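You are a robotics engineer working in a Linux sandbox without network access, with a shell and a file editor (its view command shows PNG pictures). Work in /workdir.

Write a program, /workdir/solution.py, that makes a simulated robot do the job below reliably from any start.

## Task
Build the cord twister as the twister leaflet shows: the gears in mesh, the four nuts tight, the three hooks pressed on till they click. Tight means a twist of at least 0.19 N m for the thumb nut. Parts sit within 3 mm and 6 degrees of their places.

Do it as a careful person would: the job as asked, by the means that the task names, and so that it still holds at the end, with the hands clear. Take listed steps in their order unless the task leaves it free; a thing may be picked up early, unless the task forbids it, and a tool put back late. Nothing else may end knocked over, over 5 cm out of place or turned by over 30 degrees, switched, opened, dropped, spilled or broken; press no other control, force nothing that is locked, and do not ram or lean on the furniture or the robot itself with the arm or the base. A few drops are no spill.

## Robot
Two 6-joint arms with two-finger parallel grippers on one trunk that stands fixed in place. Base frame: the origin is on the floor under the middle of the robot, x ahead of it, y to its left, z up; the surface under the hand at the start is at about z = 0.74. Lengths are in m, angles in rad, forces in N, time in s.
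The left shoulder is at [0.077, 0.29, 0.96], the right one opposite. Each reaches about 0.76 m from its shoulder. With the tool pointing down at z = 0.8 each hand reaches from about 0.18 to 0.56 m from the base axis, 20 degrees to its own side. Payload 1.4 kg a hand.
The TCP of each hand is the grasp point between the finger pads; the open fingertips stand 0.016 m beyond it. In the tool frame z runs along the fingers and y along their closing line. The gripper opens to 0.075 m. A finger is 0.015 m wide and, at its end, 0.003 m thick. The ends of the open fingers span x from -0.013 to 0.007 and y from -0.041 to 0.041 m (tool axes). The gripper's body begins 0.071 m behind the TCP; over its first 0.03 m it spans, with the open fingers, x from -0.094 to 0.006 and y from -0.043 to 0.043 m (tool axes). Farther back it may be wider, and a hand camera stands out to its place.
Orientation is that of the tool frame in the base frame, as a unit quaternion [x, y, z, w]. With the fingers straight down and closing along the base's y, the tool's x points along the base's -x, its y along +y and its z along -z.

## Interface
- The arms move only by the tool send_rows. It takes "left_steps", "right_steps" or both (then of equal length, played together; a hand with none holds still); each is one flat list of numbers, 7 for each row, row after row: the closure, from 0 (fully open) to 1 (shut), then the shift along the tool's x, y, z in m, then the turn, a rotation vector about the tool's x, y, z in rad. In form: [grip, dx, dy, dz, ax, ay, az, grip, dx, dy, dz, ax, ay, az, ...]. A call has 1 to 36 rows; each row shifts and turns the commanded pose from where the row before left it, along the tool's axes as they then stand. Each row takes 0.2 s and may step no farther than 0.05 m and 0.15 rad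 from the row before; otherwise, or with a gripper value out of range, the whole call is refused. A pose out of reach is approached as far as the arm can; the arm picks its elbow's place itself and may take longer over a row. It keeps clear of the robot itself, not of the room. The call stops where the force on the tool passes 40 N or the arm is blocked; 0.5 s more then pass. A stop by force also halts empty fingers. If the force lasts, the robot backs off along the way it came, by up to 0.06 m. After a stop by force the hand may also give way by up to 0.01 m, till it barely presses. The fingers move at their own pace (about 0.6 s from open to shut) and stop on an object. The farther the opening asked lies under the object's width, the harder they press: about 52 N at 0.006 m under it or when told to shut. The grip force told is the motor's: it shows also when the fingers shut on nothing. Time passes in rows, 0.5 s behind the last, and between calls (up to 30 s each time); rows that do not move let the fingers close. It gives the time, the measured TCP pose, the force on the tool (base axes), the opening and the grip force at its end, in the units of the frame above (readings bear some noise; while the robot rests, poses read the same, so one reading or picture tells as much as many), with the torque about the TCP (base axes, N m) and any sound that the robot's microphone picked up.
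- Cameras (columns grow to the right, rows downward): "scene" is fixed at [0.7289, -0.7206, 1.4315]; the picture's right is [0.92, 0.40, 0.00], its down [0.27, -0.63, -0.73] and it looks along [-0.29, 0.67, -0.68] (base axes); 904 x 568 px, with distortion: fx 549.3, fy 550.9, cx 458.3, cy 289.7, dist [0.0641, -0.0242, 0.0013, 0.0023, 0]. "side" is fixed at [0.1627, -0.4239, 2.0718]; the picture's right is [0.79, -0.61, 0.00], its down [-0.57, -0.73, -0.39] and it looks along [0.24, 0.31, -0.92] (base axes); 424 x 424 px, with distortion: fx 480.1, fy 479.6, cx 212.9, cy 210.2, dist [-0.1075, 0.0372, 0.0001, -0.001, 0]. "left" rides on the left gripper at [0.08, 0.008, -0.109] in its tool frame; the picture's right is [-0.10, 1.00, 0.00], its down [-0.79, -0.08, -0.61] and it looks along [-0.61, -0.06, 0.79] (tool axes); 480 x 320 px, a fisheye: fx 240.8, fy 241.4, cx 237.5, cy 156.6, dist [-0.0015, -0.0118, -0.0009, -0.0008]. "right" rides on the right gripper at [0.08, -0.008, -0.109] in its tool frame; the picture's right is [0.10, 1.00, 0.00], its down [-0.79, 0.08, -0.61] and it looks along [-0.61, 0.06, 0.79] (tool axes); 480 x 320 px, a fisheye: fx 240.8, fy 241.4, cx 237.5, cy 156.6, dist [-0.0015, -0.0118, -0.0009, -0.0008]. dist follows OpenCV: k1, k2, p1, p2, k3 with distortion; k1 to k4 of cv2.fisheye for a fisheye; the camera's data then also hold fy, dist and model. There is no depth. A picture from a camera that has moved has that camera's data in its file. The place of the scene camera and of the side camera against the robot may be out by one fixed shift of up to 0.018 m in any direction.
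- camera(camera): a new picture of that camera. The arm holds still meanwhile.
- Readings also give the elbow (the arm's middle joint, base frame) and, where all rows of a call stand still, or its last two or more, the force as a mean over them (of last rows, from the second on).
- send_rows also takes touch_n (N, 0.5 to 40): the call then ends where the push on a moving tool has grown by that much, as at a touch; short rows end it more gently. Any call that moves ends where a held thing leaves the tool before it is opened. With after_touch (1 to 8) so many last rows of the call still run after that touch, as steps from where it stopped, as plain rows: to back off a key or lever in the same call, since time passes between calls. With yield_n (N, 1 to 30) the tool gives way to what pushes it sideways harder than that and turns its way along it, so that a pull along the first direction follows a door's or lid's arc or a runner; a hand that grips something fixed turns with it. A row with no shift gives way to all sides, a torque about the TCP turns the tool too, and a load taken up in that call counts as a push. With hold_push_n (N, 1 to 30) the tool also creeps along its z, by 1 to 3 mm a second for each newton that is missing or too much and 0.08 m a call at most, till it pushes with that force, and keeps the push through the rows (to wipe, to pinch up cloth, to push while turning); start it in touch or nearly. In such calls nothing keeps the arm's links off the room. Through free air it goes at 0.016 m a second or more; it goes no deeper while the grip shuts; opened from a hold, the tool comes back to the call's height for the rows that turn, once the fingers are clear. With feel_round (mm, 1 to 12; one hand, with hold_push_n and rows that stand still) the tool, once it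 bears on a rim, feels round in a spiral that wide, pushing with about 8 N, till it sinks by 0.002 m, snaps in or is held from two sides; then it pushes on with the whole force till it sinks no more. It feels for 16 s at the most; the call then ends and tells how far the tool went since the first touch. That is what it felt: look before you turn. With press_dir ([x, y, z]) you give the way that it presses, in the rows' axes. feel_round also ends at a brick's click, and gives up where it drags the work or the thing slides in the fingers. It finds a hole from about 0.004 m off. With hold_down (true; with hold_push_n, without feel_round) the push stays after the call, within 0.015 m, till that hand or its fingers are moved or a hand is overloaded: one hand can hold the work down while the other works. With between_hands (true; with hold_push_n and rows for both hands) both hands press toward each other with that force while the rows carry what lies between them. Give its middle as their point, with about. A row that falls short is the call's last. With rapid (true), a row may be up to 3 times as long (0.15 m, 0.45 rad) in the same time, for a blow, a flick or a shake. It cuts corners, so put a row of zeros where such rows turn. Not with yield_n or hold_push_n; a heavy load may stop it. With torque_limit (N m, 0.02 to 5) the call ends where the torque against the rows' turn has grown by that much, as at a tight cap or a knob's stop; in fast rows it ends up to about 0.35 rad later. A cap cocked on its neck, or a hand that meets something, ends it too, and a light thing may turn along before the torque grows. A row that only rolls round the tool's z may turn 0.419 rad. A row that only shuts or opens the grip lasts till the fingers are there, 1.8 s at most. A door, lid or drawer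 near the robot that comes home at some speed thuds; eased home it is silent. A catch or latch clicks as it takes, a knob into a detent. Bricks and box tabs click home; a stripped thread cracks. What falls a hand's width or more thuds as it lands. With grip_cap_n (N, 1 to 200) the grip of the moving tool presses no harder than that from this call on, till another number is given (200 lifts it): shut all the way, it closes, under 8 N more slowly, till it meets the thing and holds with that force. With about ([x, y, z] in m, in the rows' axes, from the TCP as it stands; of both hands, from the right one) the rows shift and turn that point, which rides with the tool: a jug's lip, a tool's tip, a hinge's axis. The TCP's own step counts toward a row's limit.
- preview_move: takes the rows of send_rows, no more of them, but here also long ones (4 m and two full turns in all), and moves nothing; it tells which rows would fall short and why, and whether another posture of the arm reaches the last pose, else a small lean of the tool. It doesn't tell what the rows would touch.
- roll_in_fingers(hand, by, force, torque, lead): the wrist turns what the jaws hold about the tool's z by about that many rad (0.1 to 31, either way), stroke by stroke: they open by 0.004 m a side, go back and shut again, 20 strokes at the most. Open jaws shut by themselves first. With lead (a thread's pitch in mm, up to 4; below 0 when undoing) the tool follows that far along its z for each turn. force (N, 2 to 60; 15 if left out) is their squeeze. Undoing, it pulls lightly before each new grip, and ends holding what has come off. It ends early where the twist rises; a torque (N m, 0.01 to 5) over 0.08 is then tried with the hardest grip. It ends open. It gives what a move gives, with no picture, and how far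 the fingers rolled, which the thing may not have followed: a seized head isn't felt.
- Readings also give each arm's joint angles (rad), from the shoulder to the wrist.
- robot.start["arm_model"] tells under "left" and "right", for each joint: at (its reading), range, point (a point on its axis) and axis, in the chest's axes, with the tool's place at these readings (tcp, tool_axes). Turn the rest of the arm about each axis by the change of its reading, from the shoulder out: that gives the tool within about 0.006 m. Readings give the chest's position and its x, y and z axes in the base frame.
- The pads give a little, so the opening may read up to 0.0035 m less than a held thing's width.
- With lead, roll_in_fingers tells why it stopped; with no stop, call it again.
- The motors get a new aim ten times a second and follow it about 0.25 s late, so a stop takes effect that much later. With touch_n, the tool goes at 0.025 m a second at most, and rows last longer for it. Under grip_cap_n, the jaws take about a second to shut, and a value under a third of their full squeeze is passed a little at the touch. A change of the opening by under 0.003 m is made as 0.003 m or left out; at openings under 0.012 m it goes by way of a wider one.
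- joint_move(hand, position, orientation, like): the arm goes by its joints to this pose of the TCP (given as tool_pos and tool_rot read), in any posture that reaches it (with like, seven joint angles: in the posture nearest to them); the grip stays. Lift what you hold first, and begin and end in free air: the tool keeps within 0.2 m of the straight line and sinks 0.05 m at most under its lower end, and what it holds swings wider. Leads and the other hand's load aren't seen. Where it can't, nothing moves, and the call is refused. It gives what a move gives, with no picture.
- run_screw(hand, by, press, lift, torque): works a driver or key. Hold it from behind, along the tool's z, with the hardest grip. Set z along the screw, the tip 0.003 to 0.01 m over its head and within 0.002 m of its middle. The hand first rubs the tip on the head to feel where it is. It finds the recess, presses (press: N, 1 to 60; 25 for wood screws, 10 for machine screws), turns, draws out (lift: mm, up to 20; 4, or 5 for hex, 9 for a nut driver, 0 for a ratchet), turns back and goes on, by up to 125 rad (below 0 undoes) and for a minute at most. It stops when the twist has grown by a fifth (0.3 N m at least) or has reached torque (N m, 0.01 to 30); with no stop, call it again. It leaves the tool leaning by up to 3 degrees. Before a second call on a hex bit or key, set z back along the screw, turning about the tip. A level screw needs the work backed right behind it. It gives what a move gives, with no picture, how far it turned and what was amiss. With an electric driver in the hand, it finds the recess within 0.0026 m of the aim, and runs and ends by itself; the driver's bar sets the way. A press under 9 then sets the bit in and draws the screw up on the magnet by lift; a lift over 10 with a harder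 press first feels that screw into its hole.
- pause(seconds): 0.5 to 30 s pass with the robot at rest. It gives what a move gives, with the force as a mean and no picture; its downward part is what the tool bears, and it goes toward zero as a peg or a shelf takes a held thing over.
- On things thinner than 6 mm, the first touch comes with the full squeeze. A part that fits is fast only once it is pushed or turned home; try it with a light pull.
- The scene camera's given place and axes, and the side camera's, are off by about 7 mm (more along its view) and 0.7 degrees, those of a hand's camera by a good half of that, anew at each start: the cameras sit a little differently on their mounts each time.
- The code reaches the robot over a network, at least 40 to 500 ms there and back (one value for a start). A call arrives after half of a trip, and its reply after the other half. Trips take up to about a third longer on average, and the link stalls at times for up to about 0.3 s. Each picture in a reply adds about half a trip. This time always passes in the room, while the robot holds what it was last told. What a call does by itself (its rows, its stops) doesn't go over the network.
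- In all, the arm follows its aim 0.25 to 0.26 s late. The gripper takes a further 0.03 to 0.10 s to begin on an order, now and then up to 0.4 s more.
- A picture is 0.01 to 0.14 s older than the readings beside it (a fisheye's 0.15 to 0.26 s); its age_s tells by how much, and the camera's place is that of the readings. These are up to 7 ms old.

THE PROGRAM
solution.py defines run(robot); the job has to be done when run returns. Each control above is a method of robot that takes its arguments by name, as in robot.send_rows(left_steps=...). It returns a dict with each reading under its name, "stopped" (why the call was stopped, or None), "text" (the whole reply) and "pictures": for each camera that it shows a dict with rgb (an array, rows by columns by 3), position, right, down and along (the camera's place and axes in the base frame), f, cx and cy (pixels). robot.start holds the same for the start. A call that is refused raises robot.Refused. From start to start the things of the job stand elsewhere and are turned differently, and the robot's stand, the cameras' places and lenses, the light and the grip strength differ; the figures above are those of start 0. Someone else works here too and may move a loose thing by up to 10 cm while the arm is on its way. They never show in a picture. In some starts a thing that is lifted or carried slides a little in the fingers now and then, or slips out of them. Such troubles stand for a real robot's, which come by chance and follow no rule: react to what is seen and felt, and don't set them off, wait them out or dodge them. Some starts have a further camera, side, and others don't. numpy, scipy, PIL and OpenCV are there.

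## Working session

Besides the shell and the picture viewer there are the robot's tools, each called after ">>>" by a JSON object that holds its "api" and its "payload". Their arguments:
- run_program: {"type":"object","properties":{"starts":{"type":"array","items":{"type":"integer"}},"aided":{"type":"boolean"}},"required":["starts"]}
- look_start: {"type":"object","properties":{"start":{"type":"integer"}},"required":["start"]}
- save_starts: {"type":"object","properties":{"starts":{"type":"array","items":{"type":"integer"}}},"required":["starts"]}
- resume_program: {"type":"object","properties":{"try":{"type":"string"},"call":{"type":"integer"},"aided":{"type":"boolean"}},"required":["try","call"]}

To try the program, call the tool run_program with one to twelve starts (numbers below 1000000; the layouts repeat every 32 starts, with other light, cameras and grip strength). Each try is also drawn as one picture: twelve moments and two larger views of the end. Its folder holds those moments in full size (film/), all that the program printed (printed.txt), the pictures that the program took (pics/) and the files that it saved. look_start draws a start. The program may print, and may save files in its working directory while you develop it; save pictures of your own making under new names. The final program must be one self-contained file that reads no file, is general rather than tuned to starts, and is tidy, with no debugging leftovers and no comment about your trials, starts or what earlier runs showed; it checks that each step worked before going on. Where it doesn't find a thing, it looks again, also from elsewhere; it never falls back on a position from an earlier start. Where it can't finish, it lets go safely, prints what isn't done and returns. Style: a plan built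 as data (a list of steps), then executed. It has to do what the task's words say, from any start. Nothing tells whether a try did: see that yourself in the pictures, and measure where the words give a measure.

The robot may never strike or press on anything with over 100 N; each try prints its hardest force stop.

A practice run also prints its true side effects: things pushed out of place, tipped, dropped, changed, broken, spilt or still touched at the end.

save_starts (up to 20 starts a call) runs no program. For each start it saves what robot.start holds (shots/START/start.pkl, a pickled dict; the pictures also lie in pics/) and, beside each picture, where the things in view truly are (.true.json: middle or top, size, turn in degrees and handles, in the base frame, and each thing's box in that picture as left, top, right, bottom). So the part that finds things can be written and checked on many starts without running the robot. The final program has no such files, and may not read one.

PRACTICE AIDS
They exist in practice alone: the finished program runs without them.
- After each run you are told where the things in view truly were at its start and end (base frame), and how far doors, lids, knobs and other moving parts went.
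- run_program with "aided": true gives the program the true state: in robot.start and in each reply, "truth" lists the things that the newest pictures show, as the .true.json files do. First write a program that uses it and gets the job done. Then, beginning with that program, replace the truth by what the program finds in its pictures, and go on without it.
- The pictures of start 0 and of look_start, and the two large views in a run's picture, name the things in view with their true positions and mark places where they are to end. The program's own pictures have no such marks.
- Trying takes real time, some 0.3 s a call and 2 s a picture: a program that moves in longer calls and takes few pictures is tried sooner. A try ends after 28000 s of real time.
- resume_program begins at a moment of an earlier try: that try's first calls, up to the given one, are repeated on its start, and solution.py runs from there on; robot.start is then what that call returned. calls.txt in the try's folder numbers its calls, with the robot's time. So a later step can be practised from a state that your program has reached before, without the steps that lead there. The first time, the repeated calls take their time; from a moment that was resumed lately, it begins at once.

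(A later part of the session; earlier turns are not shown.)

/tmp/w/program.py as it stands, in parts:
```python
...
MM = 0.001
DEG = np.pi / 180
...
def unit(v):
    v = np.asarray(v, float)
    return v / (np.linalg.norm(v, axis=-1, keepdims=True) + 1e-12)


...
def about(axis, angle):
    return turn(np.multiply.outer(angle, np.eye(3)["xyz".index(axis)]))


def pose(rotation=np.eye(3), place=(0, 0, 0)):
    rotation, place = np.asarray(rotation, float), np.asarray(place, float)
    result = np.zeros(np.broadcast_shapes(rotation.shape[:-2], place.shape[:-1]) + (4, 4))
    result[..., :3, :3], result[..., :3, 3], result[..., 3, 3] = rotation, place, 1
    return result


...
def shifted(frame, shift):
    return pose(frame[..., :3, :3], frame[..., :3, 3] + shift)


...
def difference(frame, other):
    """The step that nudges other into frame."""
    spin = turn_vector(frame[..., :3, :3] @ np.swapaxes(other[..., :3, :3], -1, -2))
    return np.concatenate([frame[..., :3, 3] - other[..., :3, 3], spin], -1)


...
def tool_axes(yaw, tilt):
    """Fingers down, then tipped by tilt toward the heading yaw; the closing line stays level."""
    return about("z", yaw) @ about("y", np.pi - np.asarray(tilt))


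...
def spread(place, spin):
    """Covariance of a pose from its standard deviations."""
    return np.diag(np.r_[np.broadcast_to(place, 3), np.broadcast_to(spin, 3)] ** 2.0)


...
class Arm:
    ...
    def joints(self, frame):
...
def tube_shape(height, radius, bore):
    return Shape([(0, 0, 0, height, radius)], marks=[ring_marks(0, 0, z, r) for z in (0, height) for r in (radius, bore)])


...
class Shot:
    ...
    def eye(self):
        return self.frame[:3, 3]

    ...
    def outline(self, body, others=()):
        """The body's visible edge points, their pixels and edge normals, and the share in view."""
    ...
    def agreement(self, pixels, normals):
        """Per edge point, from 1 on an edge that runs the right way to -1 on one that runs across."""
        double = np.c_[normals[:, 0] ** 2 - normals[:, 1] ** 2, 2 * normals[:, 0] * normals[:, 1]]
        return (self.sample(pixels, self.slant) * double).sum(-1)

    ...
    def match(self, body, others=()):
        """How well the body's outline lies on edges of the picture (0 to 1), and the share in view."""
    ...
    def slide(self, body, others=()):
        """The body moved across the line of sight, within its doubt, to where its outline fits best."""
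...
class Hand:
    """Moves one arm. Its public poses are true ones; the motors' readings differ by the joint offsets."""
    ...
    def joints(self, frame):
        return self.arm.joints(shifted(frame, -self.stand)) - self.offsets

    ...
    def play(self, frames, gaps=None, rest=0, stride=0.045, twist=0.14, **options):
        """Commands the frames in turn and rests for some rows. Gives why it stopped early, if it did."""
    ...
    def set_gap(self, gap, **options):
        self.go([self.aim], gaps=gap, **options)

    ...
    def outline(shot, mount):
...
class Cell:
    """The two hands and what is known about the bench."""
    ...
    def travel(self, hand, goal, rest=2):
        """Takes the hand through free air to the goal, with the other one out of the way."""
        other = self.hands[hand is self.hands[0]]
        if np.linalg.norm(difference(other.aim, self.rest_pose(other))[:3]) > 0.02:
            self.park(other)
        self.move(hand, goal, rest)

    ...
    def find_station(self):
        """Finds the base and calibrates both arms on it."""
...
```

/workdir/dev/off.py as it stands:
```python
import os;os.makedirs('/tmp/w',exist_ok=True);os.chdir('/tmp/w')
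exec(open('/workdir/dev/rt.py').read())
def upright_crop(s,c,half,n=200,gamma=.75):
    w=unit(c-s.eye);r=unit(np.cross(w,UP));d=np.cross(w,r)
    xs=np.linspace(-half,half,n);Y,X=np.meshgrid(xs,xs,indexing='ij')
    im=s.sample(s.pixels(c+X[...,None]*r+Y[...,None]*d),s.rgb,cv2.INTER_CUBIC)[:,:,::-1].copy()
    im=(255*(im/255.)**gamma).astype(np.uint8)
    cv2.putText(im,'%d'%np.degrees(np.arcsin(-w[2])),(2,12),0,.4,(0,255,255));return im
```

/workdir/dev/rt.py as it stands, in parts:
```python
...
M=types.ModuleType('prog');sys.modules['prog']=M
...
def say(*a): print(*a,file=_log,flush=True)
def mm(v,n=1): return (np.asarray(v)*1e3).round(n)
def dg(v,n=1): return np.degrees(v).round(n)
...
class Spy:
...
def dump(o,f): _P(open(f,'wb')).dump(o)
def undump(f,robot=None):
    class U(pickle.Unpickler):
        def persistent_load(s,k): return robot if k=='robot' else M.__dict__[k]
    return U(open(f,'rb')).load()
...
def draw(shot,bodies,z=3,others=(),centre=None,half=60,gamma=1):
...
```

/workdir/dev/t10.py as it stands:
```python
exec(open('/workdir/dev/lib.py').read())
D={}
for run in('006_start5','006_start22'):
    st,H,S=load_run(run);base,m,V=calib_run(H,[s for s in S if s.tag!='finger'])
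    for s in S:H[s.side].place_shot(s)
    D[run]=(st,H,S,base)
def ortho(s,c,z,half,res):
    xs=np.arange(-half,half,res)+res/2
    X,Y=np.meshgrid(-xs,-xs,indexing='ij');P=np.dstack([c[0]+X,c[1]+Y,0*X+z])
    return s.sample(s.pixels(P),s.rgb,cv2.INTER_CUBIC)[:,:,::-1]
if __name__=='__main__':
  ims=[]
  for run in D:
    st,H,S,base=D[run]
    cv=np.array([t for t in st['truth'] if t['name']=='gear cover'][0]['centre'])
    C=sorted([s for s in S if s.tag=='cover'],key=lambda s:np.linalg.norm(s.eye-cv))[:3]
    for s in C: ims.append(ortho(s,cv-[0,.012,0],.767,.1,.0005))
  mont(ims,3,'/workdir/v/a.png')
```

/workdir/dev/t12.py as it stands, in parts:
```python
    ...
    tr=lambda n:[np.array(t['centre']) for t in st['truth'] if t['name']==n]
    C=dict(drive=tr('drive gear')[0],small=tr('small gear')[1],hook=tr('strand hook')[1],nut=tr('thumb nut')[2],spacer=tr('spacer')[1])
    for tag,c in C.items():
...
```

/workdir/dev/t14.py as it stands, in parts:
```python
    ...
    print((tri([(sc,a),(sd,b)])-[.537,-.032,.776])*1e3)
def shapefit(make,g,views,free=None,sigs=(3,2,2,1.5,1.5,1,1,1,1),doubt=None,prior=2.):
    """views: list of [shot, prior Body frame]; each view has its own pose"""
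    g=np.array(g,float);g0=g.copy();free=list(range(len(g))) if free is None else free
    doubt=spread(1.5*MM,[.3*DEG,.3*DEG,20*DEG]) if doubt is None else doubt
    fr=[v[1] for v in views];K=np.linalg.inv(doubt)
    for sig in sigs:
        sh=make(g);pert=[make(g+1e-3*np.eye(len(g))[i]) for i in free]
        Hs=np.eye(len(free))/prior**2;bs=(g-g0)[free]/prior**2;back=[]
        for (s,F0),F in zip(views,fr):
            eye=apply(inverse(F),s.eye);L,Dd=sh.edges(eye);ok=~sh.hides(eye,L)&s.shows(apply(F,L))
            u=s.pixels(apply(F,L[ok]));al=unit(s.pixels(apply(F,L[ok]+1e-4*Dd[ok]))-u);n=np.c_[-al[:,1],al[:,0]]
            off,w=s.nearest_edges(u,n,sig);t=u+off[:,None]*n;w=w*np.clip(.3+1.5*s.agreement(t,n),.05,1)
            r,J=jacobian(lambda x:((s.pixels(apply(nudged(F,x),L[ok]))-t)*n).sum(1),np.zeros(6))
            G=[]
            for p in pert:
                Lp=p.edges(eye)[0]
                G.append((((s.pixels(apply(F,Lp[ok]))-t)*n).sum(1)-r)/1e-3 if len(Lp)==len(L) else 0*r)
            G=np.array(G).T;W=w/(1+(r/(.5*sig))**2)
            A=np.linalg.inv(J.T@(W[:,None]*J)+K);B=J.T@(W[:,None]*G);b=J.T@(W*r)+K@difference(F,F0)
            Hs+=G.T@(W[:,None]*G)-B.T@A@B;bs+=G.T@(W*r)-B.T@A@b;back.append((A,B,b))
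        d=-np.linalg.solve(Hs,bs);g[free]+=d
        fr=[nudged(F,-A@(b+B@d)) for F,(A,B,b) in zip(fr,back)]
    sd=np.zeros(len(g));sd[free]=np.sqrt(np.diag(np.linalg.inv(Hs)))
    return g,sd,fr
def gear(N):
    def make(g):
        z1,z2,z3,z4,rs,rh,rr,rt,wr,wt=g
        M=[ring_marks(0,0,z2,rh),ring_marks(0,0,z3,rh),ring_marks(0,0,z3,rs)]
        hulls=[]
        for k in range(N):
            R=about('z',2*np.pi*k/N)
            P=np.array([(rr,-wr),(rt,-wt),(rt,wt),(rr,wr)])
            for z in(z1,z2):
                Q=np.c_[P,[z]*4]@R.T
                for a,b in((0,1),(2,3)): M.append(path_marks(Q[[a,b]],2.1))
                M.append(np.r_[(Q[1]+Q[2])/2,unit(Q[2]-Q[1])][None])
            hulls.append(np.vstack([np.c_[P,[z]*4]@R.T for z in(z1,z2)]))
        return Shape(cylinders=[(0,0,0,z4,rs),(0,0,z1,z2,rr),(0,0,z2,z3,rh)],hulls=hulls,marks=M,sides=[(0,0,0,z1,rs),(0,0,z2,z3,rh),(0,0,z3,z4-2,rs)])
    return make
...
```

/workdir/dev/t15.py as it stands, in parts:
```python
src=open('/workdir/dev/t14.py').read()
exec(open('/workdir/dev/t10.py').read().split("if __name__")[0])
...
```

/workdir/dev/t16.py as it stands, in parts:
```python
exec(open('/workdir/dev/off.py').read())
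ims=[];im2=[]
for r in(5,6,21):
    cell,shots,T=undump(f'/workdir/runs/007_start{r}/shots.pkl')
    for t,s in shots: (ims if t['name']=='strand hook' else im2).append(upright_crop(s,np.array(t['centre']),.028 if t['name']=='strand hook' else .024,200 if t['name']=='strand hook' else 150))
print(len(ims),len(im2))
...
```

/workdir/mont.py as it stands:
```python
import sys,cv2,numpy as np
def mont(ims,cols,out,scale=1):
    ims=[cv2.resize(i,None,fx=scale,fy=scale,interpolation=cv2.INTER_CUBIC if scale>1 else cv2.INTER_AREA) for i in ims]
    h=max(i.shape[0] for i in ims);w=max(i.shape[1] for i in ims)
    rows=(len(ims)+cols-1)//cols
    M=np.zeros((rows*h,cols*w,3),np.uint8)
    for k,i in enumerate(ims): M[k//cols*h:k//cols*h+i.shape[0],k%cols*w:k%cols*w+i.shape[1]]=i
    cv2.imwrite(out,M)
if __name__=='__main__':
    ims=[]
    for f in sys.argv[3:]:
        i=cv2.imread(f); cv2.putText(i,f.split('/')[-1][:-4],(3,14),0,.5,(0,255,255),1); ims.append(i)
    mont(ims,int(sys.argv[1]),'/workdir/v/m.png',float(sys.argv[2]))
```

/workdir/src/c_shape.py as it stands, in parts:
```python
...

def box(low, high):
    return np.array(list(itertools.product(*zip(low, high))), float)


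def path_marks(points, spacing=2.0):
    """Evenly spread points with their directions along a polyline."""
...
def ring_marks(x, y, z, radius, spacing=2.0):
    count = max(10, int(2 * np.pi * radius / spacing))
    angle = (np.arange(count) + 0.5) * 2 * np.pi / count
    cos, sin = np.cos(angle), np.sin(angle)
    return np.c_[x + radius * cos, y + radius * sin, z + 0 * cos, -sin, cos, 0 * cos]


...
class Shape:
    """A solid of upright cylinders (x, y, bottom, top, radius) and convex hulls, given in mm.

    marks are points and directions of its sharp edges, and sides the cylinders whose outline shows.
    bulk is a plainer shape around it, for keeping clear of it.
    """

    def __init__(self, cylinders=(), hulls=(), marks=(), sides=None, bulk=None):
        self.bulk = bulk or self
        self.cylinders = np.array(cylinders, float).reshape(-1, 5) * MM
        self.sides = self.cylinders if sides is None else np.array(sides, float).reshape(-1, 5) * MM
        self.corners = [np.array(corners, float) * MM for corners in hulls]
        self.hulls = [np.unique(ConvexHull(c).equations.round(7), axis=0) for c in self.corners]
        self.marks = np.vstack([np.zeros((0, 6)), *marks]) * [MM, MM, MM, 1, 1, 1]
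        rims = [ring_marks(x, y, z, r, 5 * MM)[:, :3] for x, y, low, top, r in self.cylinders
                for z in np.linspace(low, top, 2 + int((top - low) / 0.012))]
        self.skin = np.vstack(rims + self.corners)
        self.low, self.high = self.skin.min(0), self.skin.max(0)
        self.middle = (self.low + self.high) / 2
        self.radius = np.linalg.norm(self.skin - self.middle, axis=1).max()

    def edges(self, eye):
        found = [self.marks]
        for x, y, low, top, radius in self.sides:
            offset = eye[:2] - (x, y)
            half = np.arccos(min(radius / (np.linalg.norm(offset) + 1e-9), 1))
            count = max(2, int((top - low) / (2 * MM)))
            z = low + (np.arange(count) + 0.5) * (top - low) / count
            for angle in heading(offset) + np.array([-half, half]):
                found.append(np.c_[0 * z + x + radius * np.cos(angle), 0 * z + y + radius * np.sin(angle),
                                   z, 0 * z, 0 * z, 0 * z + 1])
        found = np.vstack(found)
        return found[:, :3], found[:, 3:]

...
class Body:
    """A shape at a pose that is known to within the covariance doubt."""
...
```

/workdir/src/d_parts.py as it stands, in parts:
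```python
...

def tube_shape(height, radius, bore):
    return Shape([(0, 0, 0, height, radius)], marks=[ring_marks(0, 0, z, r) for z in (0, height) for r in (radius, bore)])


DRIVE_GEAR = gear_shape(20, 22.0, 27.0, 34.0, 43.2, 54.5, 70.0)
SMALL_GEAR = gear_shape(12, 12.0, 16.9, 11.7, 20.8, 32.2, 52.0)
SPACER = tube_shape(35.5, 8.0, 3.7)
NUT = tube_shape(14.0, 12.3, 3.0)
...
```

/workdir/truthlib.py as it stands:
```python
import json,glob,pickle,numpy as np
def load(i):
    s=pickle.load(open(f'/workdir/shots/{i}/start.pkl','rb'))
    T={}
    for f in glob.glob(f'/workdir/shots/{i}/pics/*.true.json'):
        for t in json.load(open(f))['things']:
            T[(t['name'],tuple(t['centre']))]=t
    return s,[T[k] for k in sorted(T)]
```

View /workdir/v/a.png

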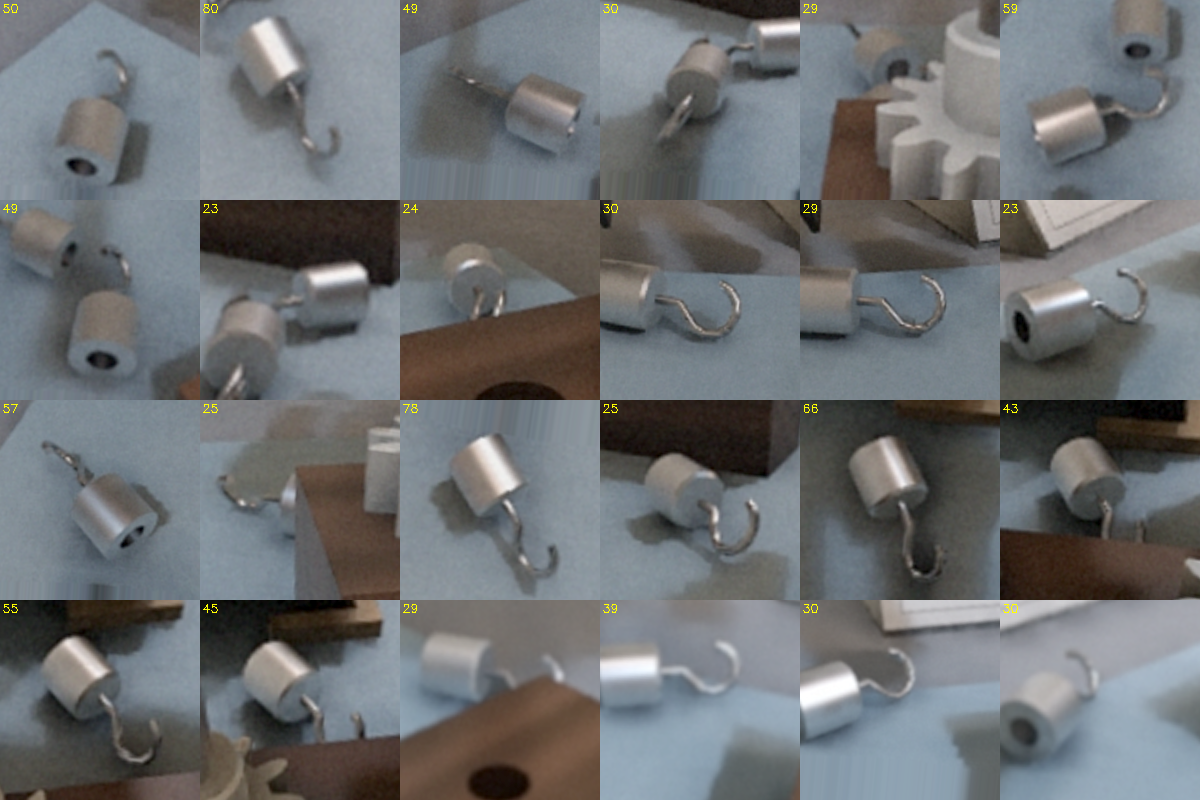

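View /workdir/v/b.png

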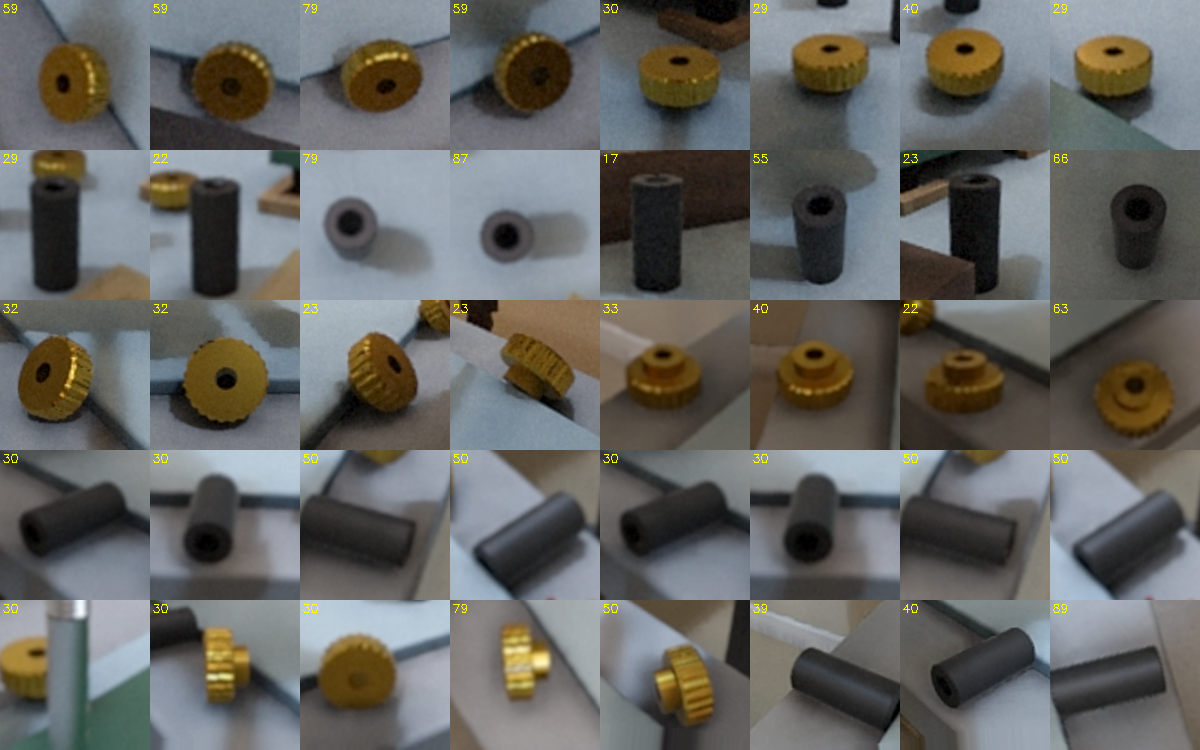

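```bash
cd /workdir && python3 - <<'EOF'
p='src/c_shape.py';s=open(p).read()
s=s.replace('''    bulk is a plainer shape around it, for keeping clear of it.
    """

    def __init__(self, cylinders=(), hulls=(), marks=(), sides=None, bulk=None):
        self.bulk = bulk or self''','''    wire is the middle line of a thin wire on it. bulk is a plainer shape around it, for keeping clear of it.
    """

    def __init__(self, cylinders=(), hulls=(), marks=(), sides=None, wire=None, bulk=None):
        self.bulk = bulk or self
        self.wire = np.zeros((0, 6)) if wire is None else path_marks(wire) * [MM, MM, MM, 1, 1, 1]''')
s=s.replace("self.skin = np.vstack(rims + self.corners)","self.skin = np.vstack(rims + self.corners + [self.wire[:, :3]])")
s=s.replace('''        found = [self.marks]
''','''        across = np.c_[WIRE_RADIUS * unit(np.cross(self.wire[:, 3:], eye - self.wire[:, :3])), 0 * self.wire[:, 3:]]
        found = [self.marks, self.wire + across, self.wire - across]
''')
s=s.replace("def box(low, high):","WIRE_RADIUS = 1.0 * MM\n\n\ndef box(low, high):")
open(p,'w').write(s)
EOF
cat > dev/t17.py <<'EOF'
exec(open('/workdir/dev/off.py').read())
src=open('/workdir/dev/t14.py').read();exec(src[src.index('def shapefit'):src.index('def gear')])
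def hook(g):
    h,r,b,st,R,cz,a0,a1=g
    a=np.radians(np.linspace(a0,a1,12))
    return Shape([(0,0,0,h,r)],marks=[ring_marks(0,0,0,r),ring_marks(0,0,h,r),ring_marks(0,0,0,b)],wire=np.vstack([[(0,0,h),(0,0,st)],np.c_[R*np.cos(a),0*a,cz+R*np.sin(a)]]))
def nut(g):
    h1,h2,r1,r2,b=g
    return Shape([(0,0,0,h1,r1),(0,0,h1,h2,r2)],marks=[ring_marks(0,0,z,r) for z,r in((0,r1),(h1,r1),(h1,r2),(h2,r2),(h2,b),(0,b))])
def spacer(g): return M.tube_shape(*g)
def search(sh,s,c,rots,doubt,keep=6):
    out=[]
    for R in rots:
        b=Body(sh,pose(R,c-R@sh.middle),doubt);F=s.slide(b);_,px,n,_=s.outline(Body(sh,F))
        if len(px)>8: out.append((s.agreement(px,n).mean(),b,F))
    out.sort(key=lambda o:-o[0]);res=[]
    for _,b,F in out[:keep]:
        f=fit(b,[s],start=F);res.append((s.match(f)[0],f))
    return max(res,key=lambda r:r[0]) if res else (0,None)
G={'strand hook':(hook,[17.1,8.3,3.6,23.1,7,33.5,-45,175]),'thumb nut':(nut,[6.1,14.2,7.1,12.3,3]),'spacer':(spacer,[35.5,8,3.7])}
data=[x for r in(5,6,21) for x in undump(f'/workdir/runs/007_start{r}/shots.pkl')[1]]
ims=[]
for name,(make,g) in G.items():
    sh=make(g);views=[];t0=time.time()
    for t,s in data:
        if t['name']!=name: continue
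        tl=np.radians(t['tilt']);lying=t['tilt'] not in(0,180)
        rots=[about('z',y)@about('y',tl)@about('z',sp) for y in(np.radians(np.arange(0,360,15)) if lying else [0]) for sp in(np.radians(np.arange(0,360,60)) if make is hook else [0])]
        sc,b=search(sh,s,np.array(t['centre']),rots,spread([.003,.003,.002],.15 if lying else .01))
        print(round(sc,2),end=' ')
        if sc>.5: views.append((s,b.frame))
    print(time.time()-t0)
    g,sd,fr=shapefit(make,g,views,doubt=spread(.002,.1),prior=3);print(name,len(views),g.round(2),sd.round(2))
    for (s,_),F in list(zip(views,fr))[::2][:6 if make is spacer else 9]: b=Body(make(g),F);ims.append(cv2.resize(draw(s,[b],4,centre=b.middle,half=int(7/np.linalg.norm(b.middle-s.eye)),gamma=.75),(200,200),interpolation=cv2.INTER_AREA))
mont(ims,6,'/workdir/v/a.png')
EOF
python3 dev/t17.py
```

```text
0.5 0.41 0.39 0.39 0.33 0.48 0.53 0.51 0.47 0.53 0.43 0.42 0.37 0.52 0.59 0.53 0.47 0.41 0.45 0.5 0.57 0.49 0.61 0.54 0.49 0.6 0.33 0.32 0.49 0.49 0.43 0.32 0.45 0.49 0.32 20.118050575256348
strand hook 11 [ 16.68   8.65   3.91  23.37   6.84  32.97 -45.01 174.71] [0.14 0.06 0.17 0.31 0.11 0.24 2.9  2.86]
0.8 0.79 0.83 0.71 0.65 0.69 0.76 0.72 0.64 0.83 0.59 0.49 0.62 0.69 0.67 0.6 0.55 0.49 0.66 0.58 0.43 1.8051836490631104
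thumb nut 18 [ 5.84 13.72  6.81 12.36  3.09] [0.13 0.13 0.1  0.06 0.07]
0.76 0.77 0.77 0.48 0.7 0.74 0.68 0.67 0.41 0.48 0.58 0.52 0.46 0.4 0.57 0.54 0.63 0.48 0.9 0.66 1.4972496032714844
spacer 14 [35.42  7.86  3.77] [0.18 0.05 0.12]
```

View /workdir/v/a.png

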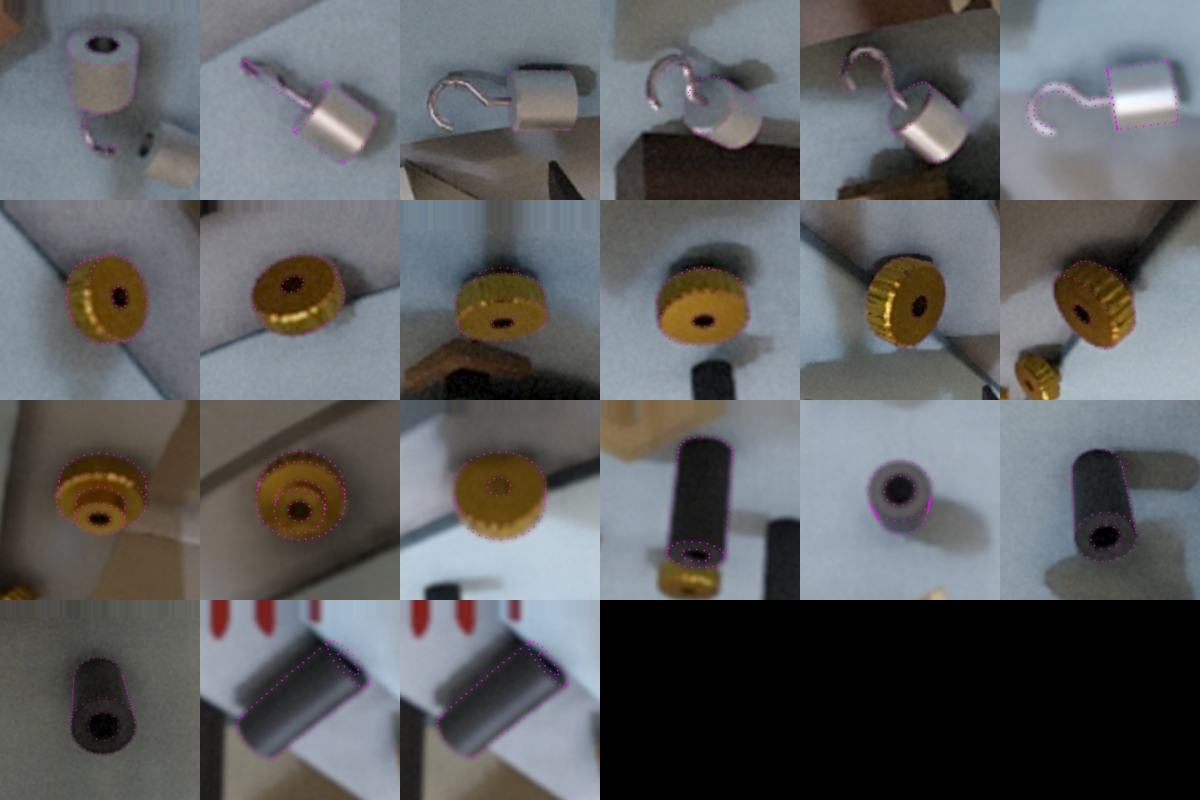

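```bash
cd /workdir && python3 - <<'EOF'
p='src/d_parts.py';s=open(p).read()
a=s.index("SPACER = ");b=s.index("COVER = ")
s=s[:a]+'''SPACER = Shape([(0, 0, 0, 35.5, 7.9)], marks=[ring_marks(0, 0, z, r) for z in (0, 35.5) for r in (7.9, 3.8)])
NUT = Shape([(0, 0, 0, 6, 6.9), (0, 0, 6, 14, 12.4)],
            marks=[ring_marks(0, 0, z, r) for z, r in ((0, 3.1), (0, 6.9), (6, 6.9), (6, 12.4), (14, 12.4), (14, 3.1))])
HOOK = Shape([(0, 0, 0, 17, 8.7)], marks=[ring_marks(0, 0, z, r) for z, r in ((0, 3.9), (0, 8.7), (17, 8.7))],
             wire=[(0, 0, 17), (0, 0, 23.5)] + [(6.9 * np.cos(a), 0, 33.2 + 6.9 * np.sin(a))
                                                for a in np.radians(np.arange(-45, 176, 20))],
             bulk=Shape([(0, 0, 0, 17, 8.7), (0, 0, 17, 25, 1.5), (0, 0, 25, 41, 8)]))
'''+s[b:]
a=s.index("def tube_shape");b=s.index("DRIVE_GEAR =")
s=s[:a]+s[b:]
open(p,'w').write(s)
EOF
cat > solution.py <<'EOF'
exec(open('/workdir/dev/rt.py').read())
def run(robot):
    robot=Spy(robot);cell=Cell(robot)
    hand=cell.hands[0];LOG=[]
    def step(tag,d,rest=1,**o):
        c0=hand.command
        tgt=shifted(hand.command,np.array(d)*MM)
        st=hand.play([tgt],rest=rest,**o);r=hand.reply
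        LOG.append((tag,d,tgt,hand.reading,dict(r)))
        say('   ',tag,d,'err',mm(hand.reading[:3,3]-tgt[:3,3]),dg(difference(hand.reading,tgt)[3:]),st)
        return tgt,st
    for P,tilt in(([.42,.50,.80],0),([.66,.50,.80],40)):
        cell.travel(hand,pose(tool_axes(.3,tilt*DEG),P));hand.set_gap(0)
        for ax in np.eye(3):
            for sg in(1,)*5+(-1,)*6: step('s',(ax*sg*.7).tolist())
        for k in range(3): step('rest',[0,0,0],rest=4)
        for k in range(5): step('down',[0,0,-5])
        tgt,st=step('touch',[0,0,-35],rest=0,touch_n=4,stride=.005)
        step('after',[0,0,0],rest=3);step('after',[0,0,0],rest=3)
        for k in range(8):
            step('press',[0,0,-2],rest=2)
            if hand.reply['stopped']: break
        for k in range(5): step('up',[0,0,5],rest=2)
        step('up',[0,0,40])
    dump(LOG,'steps.pkl')
EOF
```

```text
(no output)
```

>>> {"api": "run_program", "payload": {"starts": [5]}}

```text
start 5: the program ran to its end; ended at 167 s after 121 calls; force stops 0; side effects: none; picture: runs/008_start5/film.png
truly, at the start (base frame, m): drive gear middle [0.539, 0.395, 0.783], turned 103.0 degrees; small gear middle [0.415, 0.29, 0.8], turned -90.0 degrees; small gear middle [0.355, 0.29, 0.8], turned -90.0 degrees; small gear middle [0.295, 0.29, 0.8], turned -90.0 degrees; spacer middle [0.373, -0.033, 0.766], turned 15.0 degrees; spacer middle [0.323, -0.025, 0.766], turned -96.0 degrees; spacer middle [0.312, -0.184, 0.766], turned 34.0 degrees; spacer middle [0.307, -0.138, 0.766], turned 159.0 degrees; gear cover middle [0.472, -0.107, 0.775], turned -90.0 degrees; thumb nut middle [0.322, 0.023, 0.755], turned -70.0 degrees; thumb nut middle [0.229, 0.132, 0.751], turned 63.0 degrees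; thumb nut middle [0.341, -0.265, 0.747], turned 42.0 degrees; thumb nut middle [0.396, -0.224, 0.747], turned -178.0 degrees; strand hook middle [0.257, 0.218, 0.756], turned 117.0 degrees; strand hook middle [0.284, 0.355, 0.756], turned -38.0 degrees; strand hook middle [0.274, 0.396, 0.756], turned 25.0 degrees
truly, at the end (base frame, m): drive gear middle [0.539, 0.395, 0.783], turned 103.0 degrees; small gear middle [0.415, 0.29, 0.8], turned -90.0 degrees; small gear middle [0.355, 0.29, 0.8], turned -90.0 degrees; small gear middle [0.295, 0.29, 0.8], turned -90.0 degrees; spacer middle [0.373, -0.033, 0.766], turned 15.0 degrees; spacer middle [0.323, -0.025, 0.766], turned -96.0 degrees; spacer middle [0.312, -0.184, 0.766], turned 34.0 degrees; spacer middle [0.307, -0.138, 0.766], turned 159.0 degrees; gear cover middle [0.472, -0.107, 0.775], turned -90.0 degrees; thumb nut middle [0.322, 0.023, 0.755], turned -70.0 degrees; thumb nut middle [0.229, 0.132, 0.751], turned 63.0 degrees; thumb nut middle [0.341, -0.265, 0.747], turned 42.0 degrees; thumb nut middle [0.396, -0.224, 0.747], turned -178.0 degrees; strand hook middle [0.257, 0.218, 0.756], turned 117.0 degrees; strand hook middle [0.284, 0.355, 0.756], turned -38.0 degrees; strand hook middle [0.274, 0.396, 0.756], turned 25.0 degrees
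```

```bash
cd /workdir && cat > dev/t18.py <<'EOF'
exec(open('/workdir/dev/off.py').read())
L=undump('/workdir/runs/008_start5/steps.pkl')
import truthlib
H=Hand(type('r',(),{'start':truthlib.load(5)[0]}),'left')
for i,(tag,d,tgt,rd,r) in enumerate(L):
    if tag=='s' and i>40 and i%2: continue
    print(tag,np.round(d,1),'p',mm(rd[:3,3]),'e',mm(rd[:3,3]-tgt[:3,3]),'q',mm(H.arm.joints(rd)-H.arm.joints(tgt),0).astype(int),'F',r['left_contact_force'],r['stopped'] or '')
EOF
python3 dev/t18.py | tr -s ' '; grep -A1 touch_n runs/008_start5/log.txt | cut -c1-400
```

```text
s [0.7 0. 0. ] p [421.6 499.5 799.9] e [ 0.9 -0.5 -0.1] q [-3 2 -3 0 2 -2] F [0.0, -0.1, -0.1] 
s [0.7 0. 0. ] p [421.7 499.6 799.9] e [ 0.3 -0.4 -0.1] q [-2 0 1 -1 2 -1] F [0.3, 0.3, 0.3] 
s [0.7 0. 0. ] p [423.3 500.2 800.7] e [1.2 0.2 0.7] q [-1 1 -5 2 1 0] F [-1.3, -0.7, -0.4] 
s [0.7 0. 0. ] p [423.7 500.5 800.3] e [0.9 0.5 0.3] q [ 0 1 -4 0 1 0] F [-1.2, -0.1, 0.2] 
s [0.7 0. 0. ] p [424.8 500.2 800. ] e [1.3 0.2 0. ] q [-1 2 -5 0 1 -1] F [-1.1, -0.9, 0.3] 
s [-0.7 -0. -0. ] p [424.8 500.2 800.1] e [2. 0.2 0.1] q [ -2 5 -10 2 1 -1] F [-0.7, -0.7, 0.7] 
s [-0.7 -0. -0. ] p [422.2 500. 798.8] e [ 0.1 0. -1.2] q [-1 6 -4 2 3 -2] F [2.0, 1.7, 0.2] 
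s [-0.7 -0. -0. ] p [421.9 499.7 799.2] e [ 0.5 -0.3 -0.8] q [-2 6 -7 4 3 -3] F [1.7, 1.8, 0.8] 
s [-0.7 -0. -0. ] p [421.7 500.1 799.5] e [ 1. 0.1 -0.5] q [ -2 8 -12 7 3 -3] F [1.1, 1.0, -0.2] 
s [-0.7 -0. -0. ] p [420.3 499.4 799.7] e [ 0.3 -0.6 -0.3] q [-2 4 -6 5 1 -3] F [0.1, 0.6, -1.0] 
s [-0.7 -0. -0. ] p [419.6 499.7 799. ] e [ 0.3 -0.3 -1. ] q [-1 6 -6 4 1 -2] F [1.6, 0.1, 0.5] 
s [0. 0.7 0. ] p [419.6 499.7 799. ] e [ 0.3 -1. -1. ] q [-3 5 -4 3 1 -4] F [0.7, -0.8, -0.1] 
s [0. 0.7 0. ] p [419.7 500.1 799.2] e [ 0.4 -1.3 -0.8] q [-3 4 -4 3 1 -4] F [0.8, -0.5, -0.7] 
s [0. 0.7 0. ] p [419.8 501.8 799.9] e [ 0.5 -0.3 -0.1] q [-2 3 -4 3 3 -3] F [0.3, 0.2, 0.7] 
s [0. 0.7 0. ] p [419.6 502.2 799.9] e [ 0.3 -0.6 -0.1] q [-2 1 -2 2 3 -5] F [0.4, 0.6, 0.0] 
s [0. 0.7 0. ] p [419.3 502.9 799.9] e [-0. -0.6 -0.1] q [-2 0 0 1 3 -5] F [-0.4, -0.9, 1.0] 
s [-0. -0.7 -0. ] p [419.3 502.5 799.8] e [-0. -0.3 -0.2] q [-1 1 -1 1 3 -2] F [0.9, 1.2, 0.5] 
s [-0. -0.7 -0. ] p [419.6 501.7 799.7] e [ 0.3 -0.4 -0.3] q [-2 2 -2 1 3 -3] F [-1.5, -0.5, 0.0] 
s [-0. -0.7 -0. ] p [419.3 501.5 799.6] e [-0. 0.1 -0.4] q [-1 4 -5 4 3 -2] F [1.3, 0.1, -0.3] 
s [-0. -0.7 -0. ] p [420. 500.6 799.5] e [ 0.7 -0.1 -0.5] q [-2 6 -9 6 3 -1] F [0.3, 0.2, -0.3] 
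s [-0. -0.7 -0. ] p [419.6 499.9 799. ] e [ 0.3 -0.1 -1. ] q [-2 8 -9 6 4 -1] F [0.8, 0.4, -0.1] 
s [-0. -0.7 -0. ] p [419.6 499.9 799. ] e [ 0.3 0.6 -1. ] q [ -1 9 -11 7 4 0] F [1.4, 1.0, 0.1] 
s [0. 0. 0.7] p [419.2 498.8 799.2] e [-0.1 -0.5 -1.5] q [-2 6 -4 3 4 -1] F [-0.9, -0.8, -0.7] 
s [0. 0. 0.7] p [420. 499.2 800.4] e [ 0.7 -0.1 -1. ] q [-2 7 -8 4 3 -1] F [0.2, 1.1, -1.0] 
s [0. 0. 0.7] p [419.8 499.4 800.6] e [ 0.5 0.1 -1.5] q [-1 6 -4 -1 3 0] F [-0.8, 0.6, -0.5] 
s [0. 0. 0.7] p [420.3 498.7 801.7] e [ 1. -0.6 -1.1] q [-3 5 -5 1 3 -2] F [1.5, 0.3, -0.5] 
s [0. 0. 0.7] p [419.8 498.7 802.1] e [ 0.5 -0.6 -1.4] q [-3 6 -4 2 3 -2] F [1.7, 1.1, 0.9] 
s [-0. -0. -0.7] p [419.6 498.9 802. ] e [ 0.3 -0.4 -0.8] q [-2 5 -5 3 3 -1] F [0.1, 0.4, 0.7] 
s [-0. -0. -0.7] p [419. 498.3 801.6] e [-0.3 -1. -0.5] q [-2 4 -4 6 2 -2] F [1.5, -0.1, 0.7] 
s [-0. -0. -0.7] p [418.6 498.1 800.6] e [-0.7 -1.2 -0.8] q [-2 2 0 3 2 -2] F [-0.1, 0.2, 0.5] 
s [-0. -0. -0.7] p [418.4 498.9 800.6] e [-0.9 -0.4 -0.1] q [-1 0 2 2 3 -2] F [-0.7, -0.3, -0.2] 
s [-0. -0. -0.7] p [418.5 499. 800.6] e [-0.8 -0.3 0.6] q [-1 -1 0 4 3 -2] F [-0.8, 0.2, 0.5] 
s [-0. -0. -0.7] p [419. 498.6 800.3] e [-0.3 -0.7 1. ] q [-2 -3 1 3 3 -1] F [-1.1, -0.3, 0.3] 
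rest [0 0 0] p [419. 498.6 800.3] e [-0.3 -0.7 1. ] q [-2 -3 1 3 3 -1] F [-0.7, 0.2, 0.0] 
rest [0 0 0] p [419. 498.6 800.2] e [-0.3 -0.7 0.9] q [-2 -3 1 3 3 -1] F [-0.6, -0.7, 0.7] 
rest [0 0 0] p [419.1 498.6 800.2] e [-0.2 -0.7 0.9] q [-2 -2 0 3 3 -1] F [-0.7, -0.4, -0.5] 
down [ 0 0 -5] p [419.5 498.9 795.8] e [ 0.2 -0.4 1.5] q [-2 -3 -1 3 2 -1] F [0.9, 0.3, 0.4] 
down [ 0 0 -5] p [419.5 499.6 790.8] e [0.2 0.3 1.5] q [ 0 -2 -3 4 2 1] F [0.3, -0.2, -0.1] 
down [ 0 0 -5] p [419.8 499.3 785.6] e [0.5 0. 1.3] q [-1 -1 -3 4 2 0] F [-0.5, 0.4, 0.2] 
down [ 0 0 -5] p [418.6 499. 779.4] e [-0.7 -0.3 0.1] q [-1 -2 3 0 3 0] F [0.6, 0.0, 0.3] 
down [ 0 0 -5] p [419.6 499. 775.2] e [ 0.3 -0.3 0.9] q [-2 -2 -1 2 2 -1] F [-0.7, -0.4, 0.8] 
touch [ 0 0 -35] p [419.9 499.4 756.8] e [ 0.6 0.1 17.5] q [ -1 -33 -14 48 3 -1] F [-0.3, -1.2, 1.1] stopped in row 6 (left hand): the force on the tool changed by as much as was asked; the commanded pose now lies on the row's line, as far along as the tool got
after [0 0 0] p [419.9 499.4 756.7] e [ 0. 0. -0.1] q [0 0 0 0 0 0] F [0.2, 0.9, 0.6] 
after [0 0 0] p [419.9 499.4 756.7] e [ 0. -0. -0.1] q [0 0 0 0 0 0] F [-0.2, 0.4, -0.2] 
press [ 0 0 -2] p [419.8 499.4 756.5] e [-0.1 -0. 1.7] q [ 0 -4 0 4 0 0] F [0.2, 0.2, 3.1] 
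press [ 0 0 -2] p [419.6 499.4 755.9] e [-0.3 0. 3.1] q [ 0 -7 0 7 0 0] F [1.3, 0.5, 6.4] 
press [ 0 0 -2] p [419.5 499.4 755.6] e [-0.4 -0. 4.8] q [ 0 -11 0 11 0 0] F [1.9, 1.4, 9.9] 
press [ 0 0 -2] p [419.6 499. 755.4] e [-0.3 -0.4 6.6] q [ -1 -13 -3 19 1 -1] F [2.5, 0.7, 12.1] 
press [ 0 0 -2] p [419.4 499.1 755.2] e [-0.5 -0.3 8.4] q [ 0 -17 -3 23 1 0] F [1.3, 1.1, 14.0] 
press [ 0 0 -2] p [419.1 499.3 754.7] e [-0.8 -0.1 9.9] q [ 1 -19 -7 30 -1 1] F [0.3, -0.4, 17.3] 
press [ 0 0 -2] p [419.2 498.9 754.4] e [-0.7 -0.5 11.6] q [ -1 -21 -9 36 2 -1] F [2.1, -0.4, 19.0] 
press [ 0 0 -2] p [418.9 498.7 753.9] e [-1. -0.7 13.1] q [ -1 -26 -7 39 2 -1] F [1.7, 0.6, 21.8] 
up [0 0 5] p [418.8 499.7 755. ] e [-1.1 0.3 9.2] q [ 1 -16 -8 30 2 -1] F [2.5, 0.5, 15.7] 
up [0 0 5] p [419.1 499.9 755.9] e [-0.8 0.5 5.1] q [ 1 -13 2 10 2 -1] F [0.5, -0.3, 8.4] 
up [0 0 5] p [419.5 499.9 756.7] e [-0.4 0.5 0.9] q [ 1 -3 1 1 2 -1] F [-1.9, 0.1, 1.6] 
up [0 0 5] p [418.8 500.1 758.9] e [-1.1 0.7 -1.9] q [ 2 3 4 -5 3 0] F [0.3, 0.6, 0.2] 
up [0 0 5] p [419.5 499.9 764.5] e [-0.4 0.5 -1.3] q [ 0 1 4 -6 4 0] F [1.3, 0.6, -1.2] 
up [ 0 0 40] p [419.6 499.7 805. ] e [-0.3 0.3 -0.8] q [ 0 2 0 -1 3 0] F [0.6, 0.3, 0.1] 
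s [0.7 0. 0. ] p [659.6 500.5 799.9] e [-1.1 0.5 -0.1] q [ 2 -13 30 -23 -3 3] F [0.5, -1.1, 0.8] 
s [0.7 0. 0. ] p [661.1 500.8 800.9] e [-1. 0.8 0.9] q [ 3 -14 26 -18 -6 5] F [-2.1, -1.2, -0.5] 
s [0.7 0. 0. ] p [663.1 501.4 801.3] e [-0.4 1.4 1.3] q [ 4 -9 16 -13 -7 6] F [-2.4, -0.3, -0.1] 
s [-0.7 -0. -0. ] p [660.5 500.2 798.6] e [-1.6 0.2 -1.4] q [ 2 -8 21 -12 -4 3] F [2.2, 0.0, 0.6] 
s [-0.7 -0. -0. ] p [658.7 500.7 798.4] e [-2. 0.7 -1.6] q [ 3 -11 29 -19 -5 4] F [1.4, 1.2, -0.5] 
s [-0.7 -0. -0. ] p [658.3 500.6 798. ] e [-1. 0.6 -2. ] q [ 2 -4 17 -14 -5 4] F [2.1, 0.3, -0.1] 
s [0. 0.7 0. ] p [658.5 501.3 799.7] e [-0.8 -0.1 -0.3] q [ 1 -9 20 -14 -4 1] F [0.8, -0.5, 0.3] 
s [0. 0.7 0. ] p [658.6 503.1 801.1] e [-0.7 0.3 1.1] q [ 2 -12 22 -16 -4 -1] F [0.6, 0.6, -0.7] 
s [-0. -0.7 -0. ] p [658.7 503.6 800.7] e [-0.6 0.8 0.7] q [ 3 -10 19 -15 -7 1] F [0.8, 0.1, 0.1] 
s [-0. -0.7 -0. ] p [658.4 501.6 799.4] e [-0.9 0.2 -0.6] q [ 2 -8 19 -14 -6 1] F [-0.4, -0.3, 1.0] 
s [-0. -0.7 -0. ] p [658.6 500. 799.4] e [-0.7 0. -0.6] q [ 2 -5 13 -9 -6 2] F [1.8, 1.3, 0.3] 
s [0. 0. 0.7] p [658.9 498.9 800.1] e [-0.4 -0.4 -0.6] q [ 2 -3 10 -7 -9 4] F [-0.4, -0.3, -0.7] 
s [0. 0. 0.7] p [658.9 499.4 800.9] e [-0.4 0.1 -1.2] q [ 2 -4 15 -14 -7 4] F [1.6, 0.1, -0.8] 
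s [0. 0. 0.7] p [659. 499.1 802.5] e [-0.3 -0.2 -1. ] q [ 1 -5 15 -13 -7 4] F [-0.1, -0.1, -0.6] 
s [-0. -0. -0.7] p [658.8 499.9 802.2] e [-0.5 0.6 0.1] q [ 3 -6 12 -9 -7 3] F [-0.1, 0.5, 0.6] 
s [-0. -0. -0.7] p [657.3 498.6 799. ] e [-2. -0.7 -1.7] q [ 2 -9 25 -14 -9 4] F [-3.8, -0.4, -0.7] 
s [-0. -0. -0.7] p [659.5 499.3 800.9] e [0.2 0. 1.6] q [ 1 -4 4 -2 -6 0] F [-1.9, -0.8, 0.3] 
rest [0 0 0] p [659.5 499.3 800.9] e [0.2 0. 1.6] q [ 1 -4 4 -2 -6 0] F [-1.0, -0.6, -0.5] 
rest [0 0 0] p [659.5 499.3 800.9] e [0.2 0. 1.6] q [ 1 -4 4 -2 -6 0] F [-0.8, -0.4, 0.6] 
rest [0 0 0] p [659.5 499.3 800.9] e [0.2 0. 1.6] q [ 1 -4 4 -2 -6 0] F [-1.7, -0.1, 0.5] 
down [ 0 0 -5] p [658.4 498.9 795.4] e [-0.9 -0.4 1.1] q [ 1 -9 14 -6 -5 0] F [-2.2, -0.5, 0.9] 
down [ 0 0 -5] p [658. 499. 790.7] e [-1.3 -0.3 1.4] q [ 2 -12 18 -7 -5 -1] F [-0.7, 0.7, 1.0] 
down [ 0 0 -5] p [658. 498.6 785.8] e [-1.3 -0.7 1.5] q [ 1 -13 20 -8 -5 0] F [0.0, -1.1, 0.6] 
down [ 0 0 -5] p [657.8 498.7 780.9] e [-1.5 -0.6 1.6] q [ 1 -12 16 -4 -4 -2] F [-0.9, 0.5, 0.4] 
down [ 0 0 -5] p [657.7 498.5 775.7] e [-1.6 -0.8 1.4] q [ 1 -12 18 -5 -4 -2] F [3.0, 0.3, 0.0] 
touch [ 0 0 -35] p [658.3 499.1 774.8] e [-1. -0.2 35.5] q [ 2 -75 6 69 -8 0] F [-3.8, -0.8, 0.4] stopped in row 2 (left hand): the force on the tool changed by as much as was asked; the commanded pose now lies on the row's line, as far along as the tool got
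after [0 0 0] p [658.5 499.2 775.2] e [0.2 0.1 0.4] q [-1 0 -2 1 2 0] F [-0.2, -0.1, -0.6] 
after [0 0 0] p [658.5 499.2 775.3] e [0.2 0.1 0.5] q [-1 0 -2 2 2 0] F [-0.8, -0.1, 0.2] 
press [ 0 0 -2] p [658.7 499.8 773.6] e [0.4 0.7 0.8] q [ 0 4 -12 10 3 -1] F [-1.8, -1.0, 0.3] 
press [ 0 0 -2] p [658.3 499.3 771.9] e [0. 0.2 1.1] q [ -1 2 -11 12 4 -1] F [0.2, 1.1, -0.3] 
press [ 0 0 -2] p [658.3 499.7 770.5] e [0. 0.6 1.7] q [ 0 0 -8 9 3 -1] F [-1.1, 0.5, 0.6] 
press [ 0 0 -2] p [658. 499.1 767.7] e [-0.3 0. 0.9] q [-1 -2 -1 4 3 0] F [-0.6, 0.4, -0.1] 
press [ 0 0 -2] p [658.1 499. 766. ] e [-0.2 -0.1 1.2] q [-1 -2 -2 5 3 0] F [0.0, 0.6, 1.0] 
press [ 0 0 -2] p [658.1 499.2 764.4] e [-0.2 0.1 1.6] q [ 0 -2 -3 7 2 0] F [-0.7, 0.3, 1.6] 
press [ 0 0 -2] p [658.8 499.1 761.4] e [0.5 0. 0.6] q [ -1 3 -10 8 3 0] F [-1.9, -1.5, 0.4] 
press [ 0 0 -2] p [659.1 499.1 760.1] e [0.8 0. 1.3] q [ -1 4 -14 12 4 -2] F [0.2, -0.4, 1.3] 
up [0 0 5] p [658.2 499. 761.7] e [-0.1 -0.1 -2.1] q [-1 5 -2 -1 3 -2] F [1.8, 1.0, -0.9] 
up [0 0 5] p [657.4 498.9 767.1] e [-0.9 -0.2 -1.7] q [-1 -1 8 -5 3 -2] F [0.8, 0.7, -1.2] 
up [0 0 5] p [657.3 498.6 772.3] e [-1. -0.5 -1.5] q [-1 -3 10 -6 3 0] F [0.8, 0.5, -0.2] 
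up [0 0 5] p [658.4 498.8 776.9] e [ 0.1 -0.3 -1.9] q [-1 3 2 -5 3 0] F [1.0, 0.2, -1.0] 
up [0 0 5] p [658.3 498.7 781.5] e [ 0. -0.4 -2.3] q [-1 5 -1 -2 4 -2] F [-0.4, 1.1, 0.2] 
up [ 0 0 40] p [658.5 499.2 822. ] e [ 0.2 0.1 -1.8] q [-1 5 -4 0 3 -2] F [-1.0, -1.0, -0.1] 
#45 t=62.3 send_rows l 7 {'touch_n': 4} p=[419.9 499.4 756.8] F=[-0.3, -1.2, 1.1] T=[0.0, -0.02, -0.01] w=0.0 g=41.5 left joints allow a turn about the tool's z of: [1.92, -2.269] | stopped in row 6 (left hand): the force on the tool changed by as much as was asked; the commanded pose now lies on the row's line, as far along as the tool got
    touch [0, 0, -35] err [ 0.6  0.1 17.5] [ 0.1  0.1 -0.1] stopped in row 6 (left hand): the force on the tool changed by as much as was asked; the commanded pose now lies on the row's line, as far along as the tool got
--
#105 t=143.2 send_rows l 8 {'touch_n': 4} p=[658.3 499.1 774.8] F=[-3.8, -0.8, 0.4] T=[0.04, -0.04, -0.01] w=0.0 g=41.6 left joints allow a turn about the tool's z of: [2.094, -2.094] | stopped in row 2 (left hand): the force on the tool changed by as much as was asked; the commanded pose now lies on the row's line, as far along as the tool got
    touch [0, 0, -35] err [-1.  -0.2 35.5] [-0.3 -0.1 -0.2] stopped in row 2 (left hand): the force on the tool changed by as much as was asked; the commanded pose now lies on the row's line, as far along as the tool got
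```

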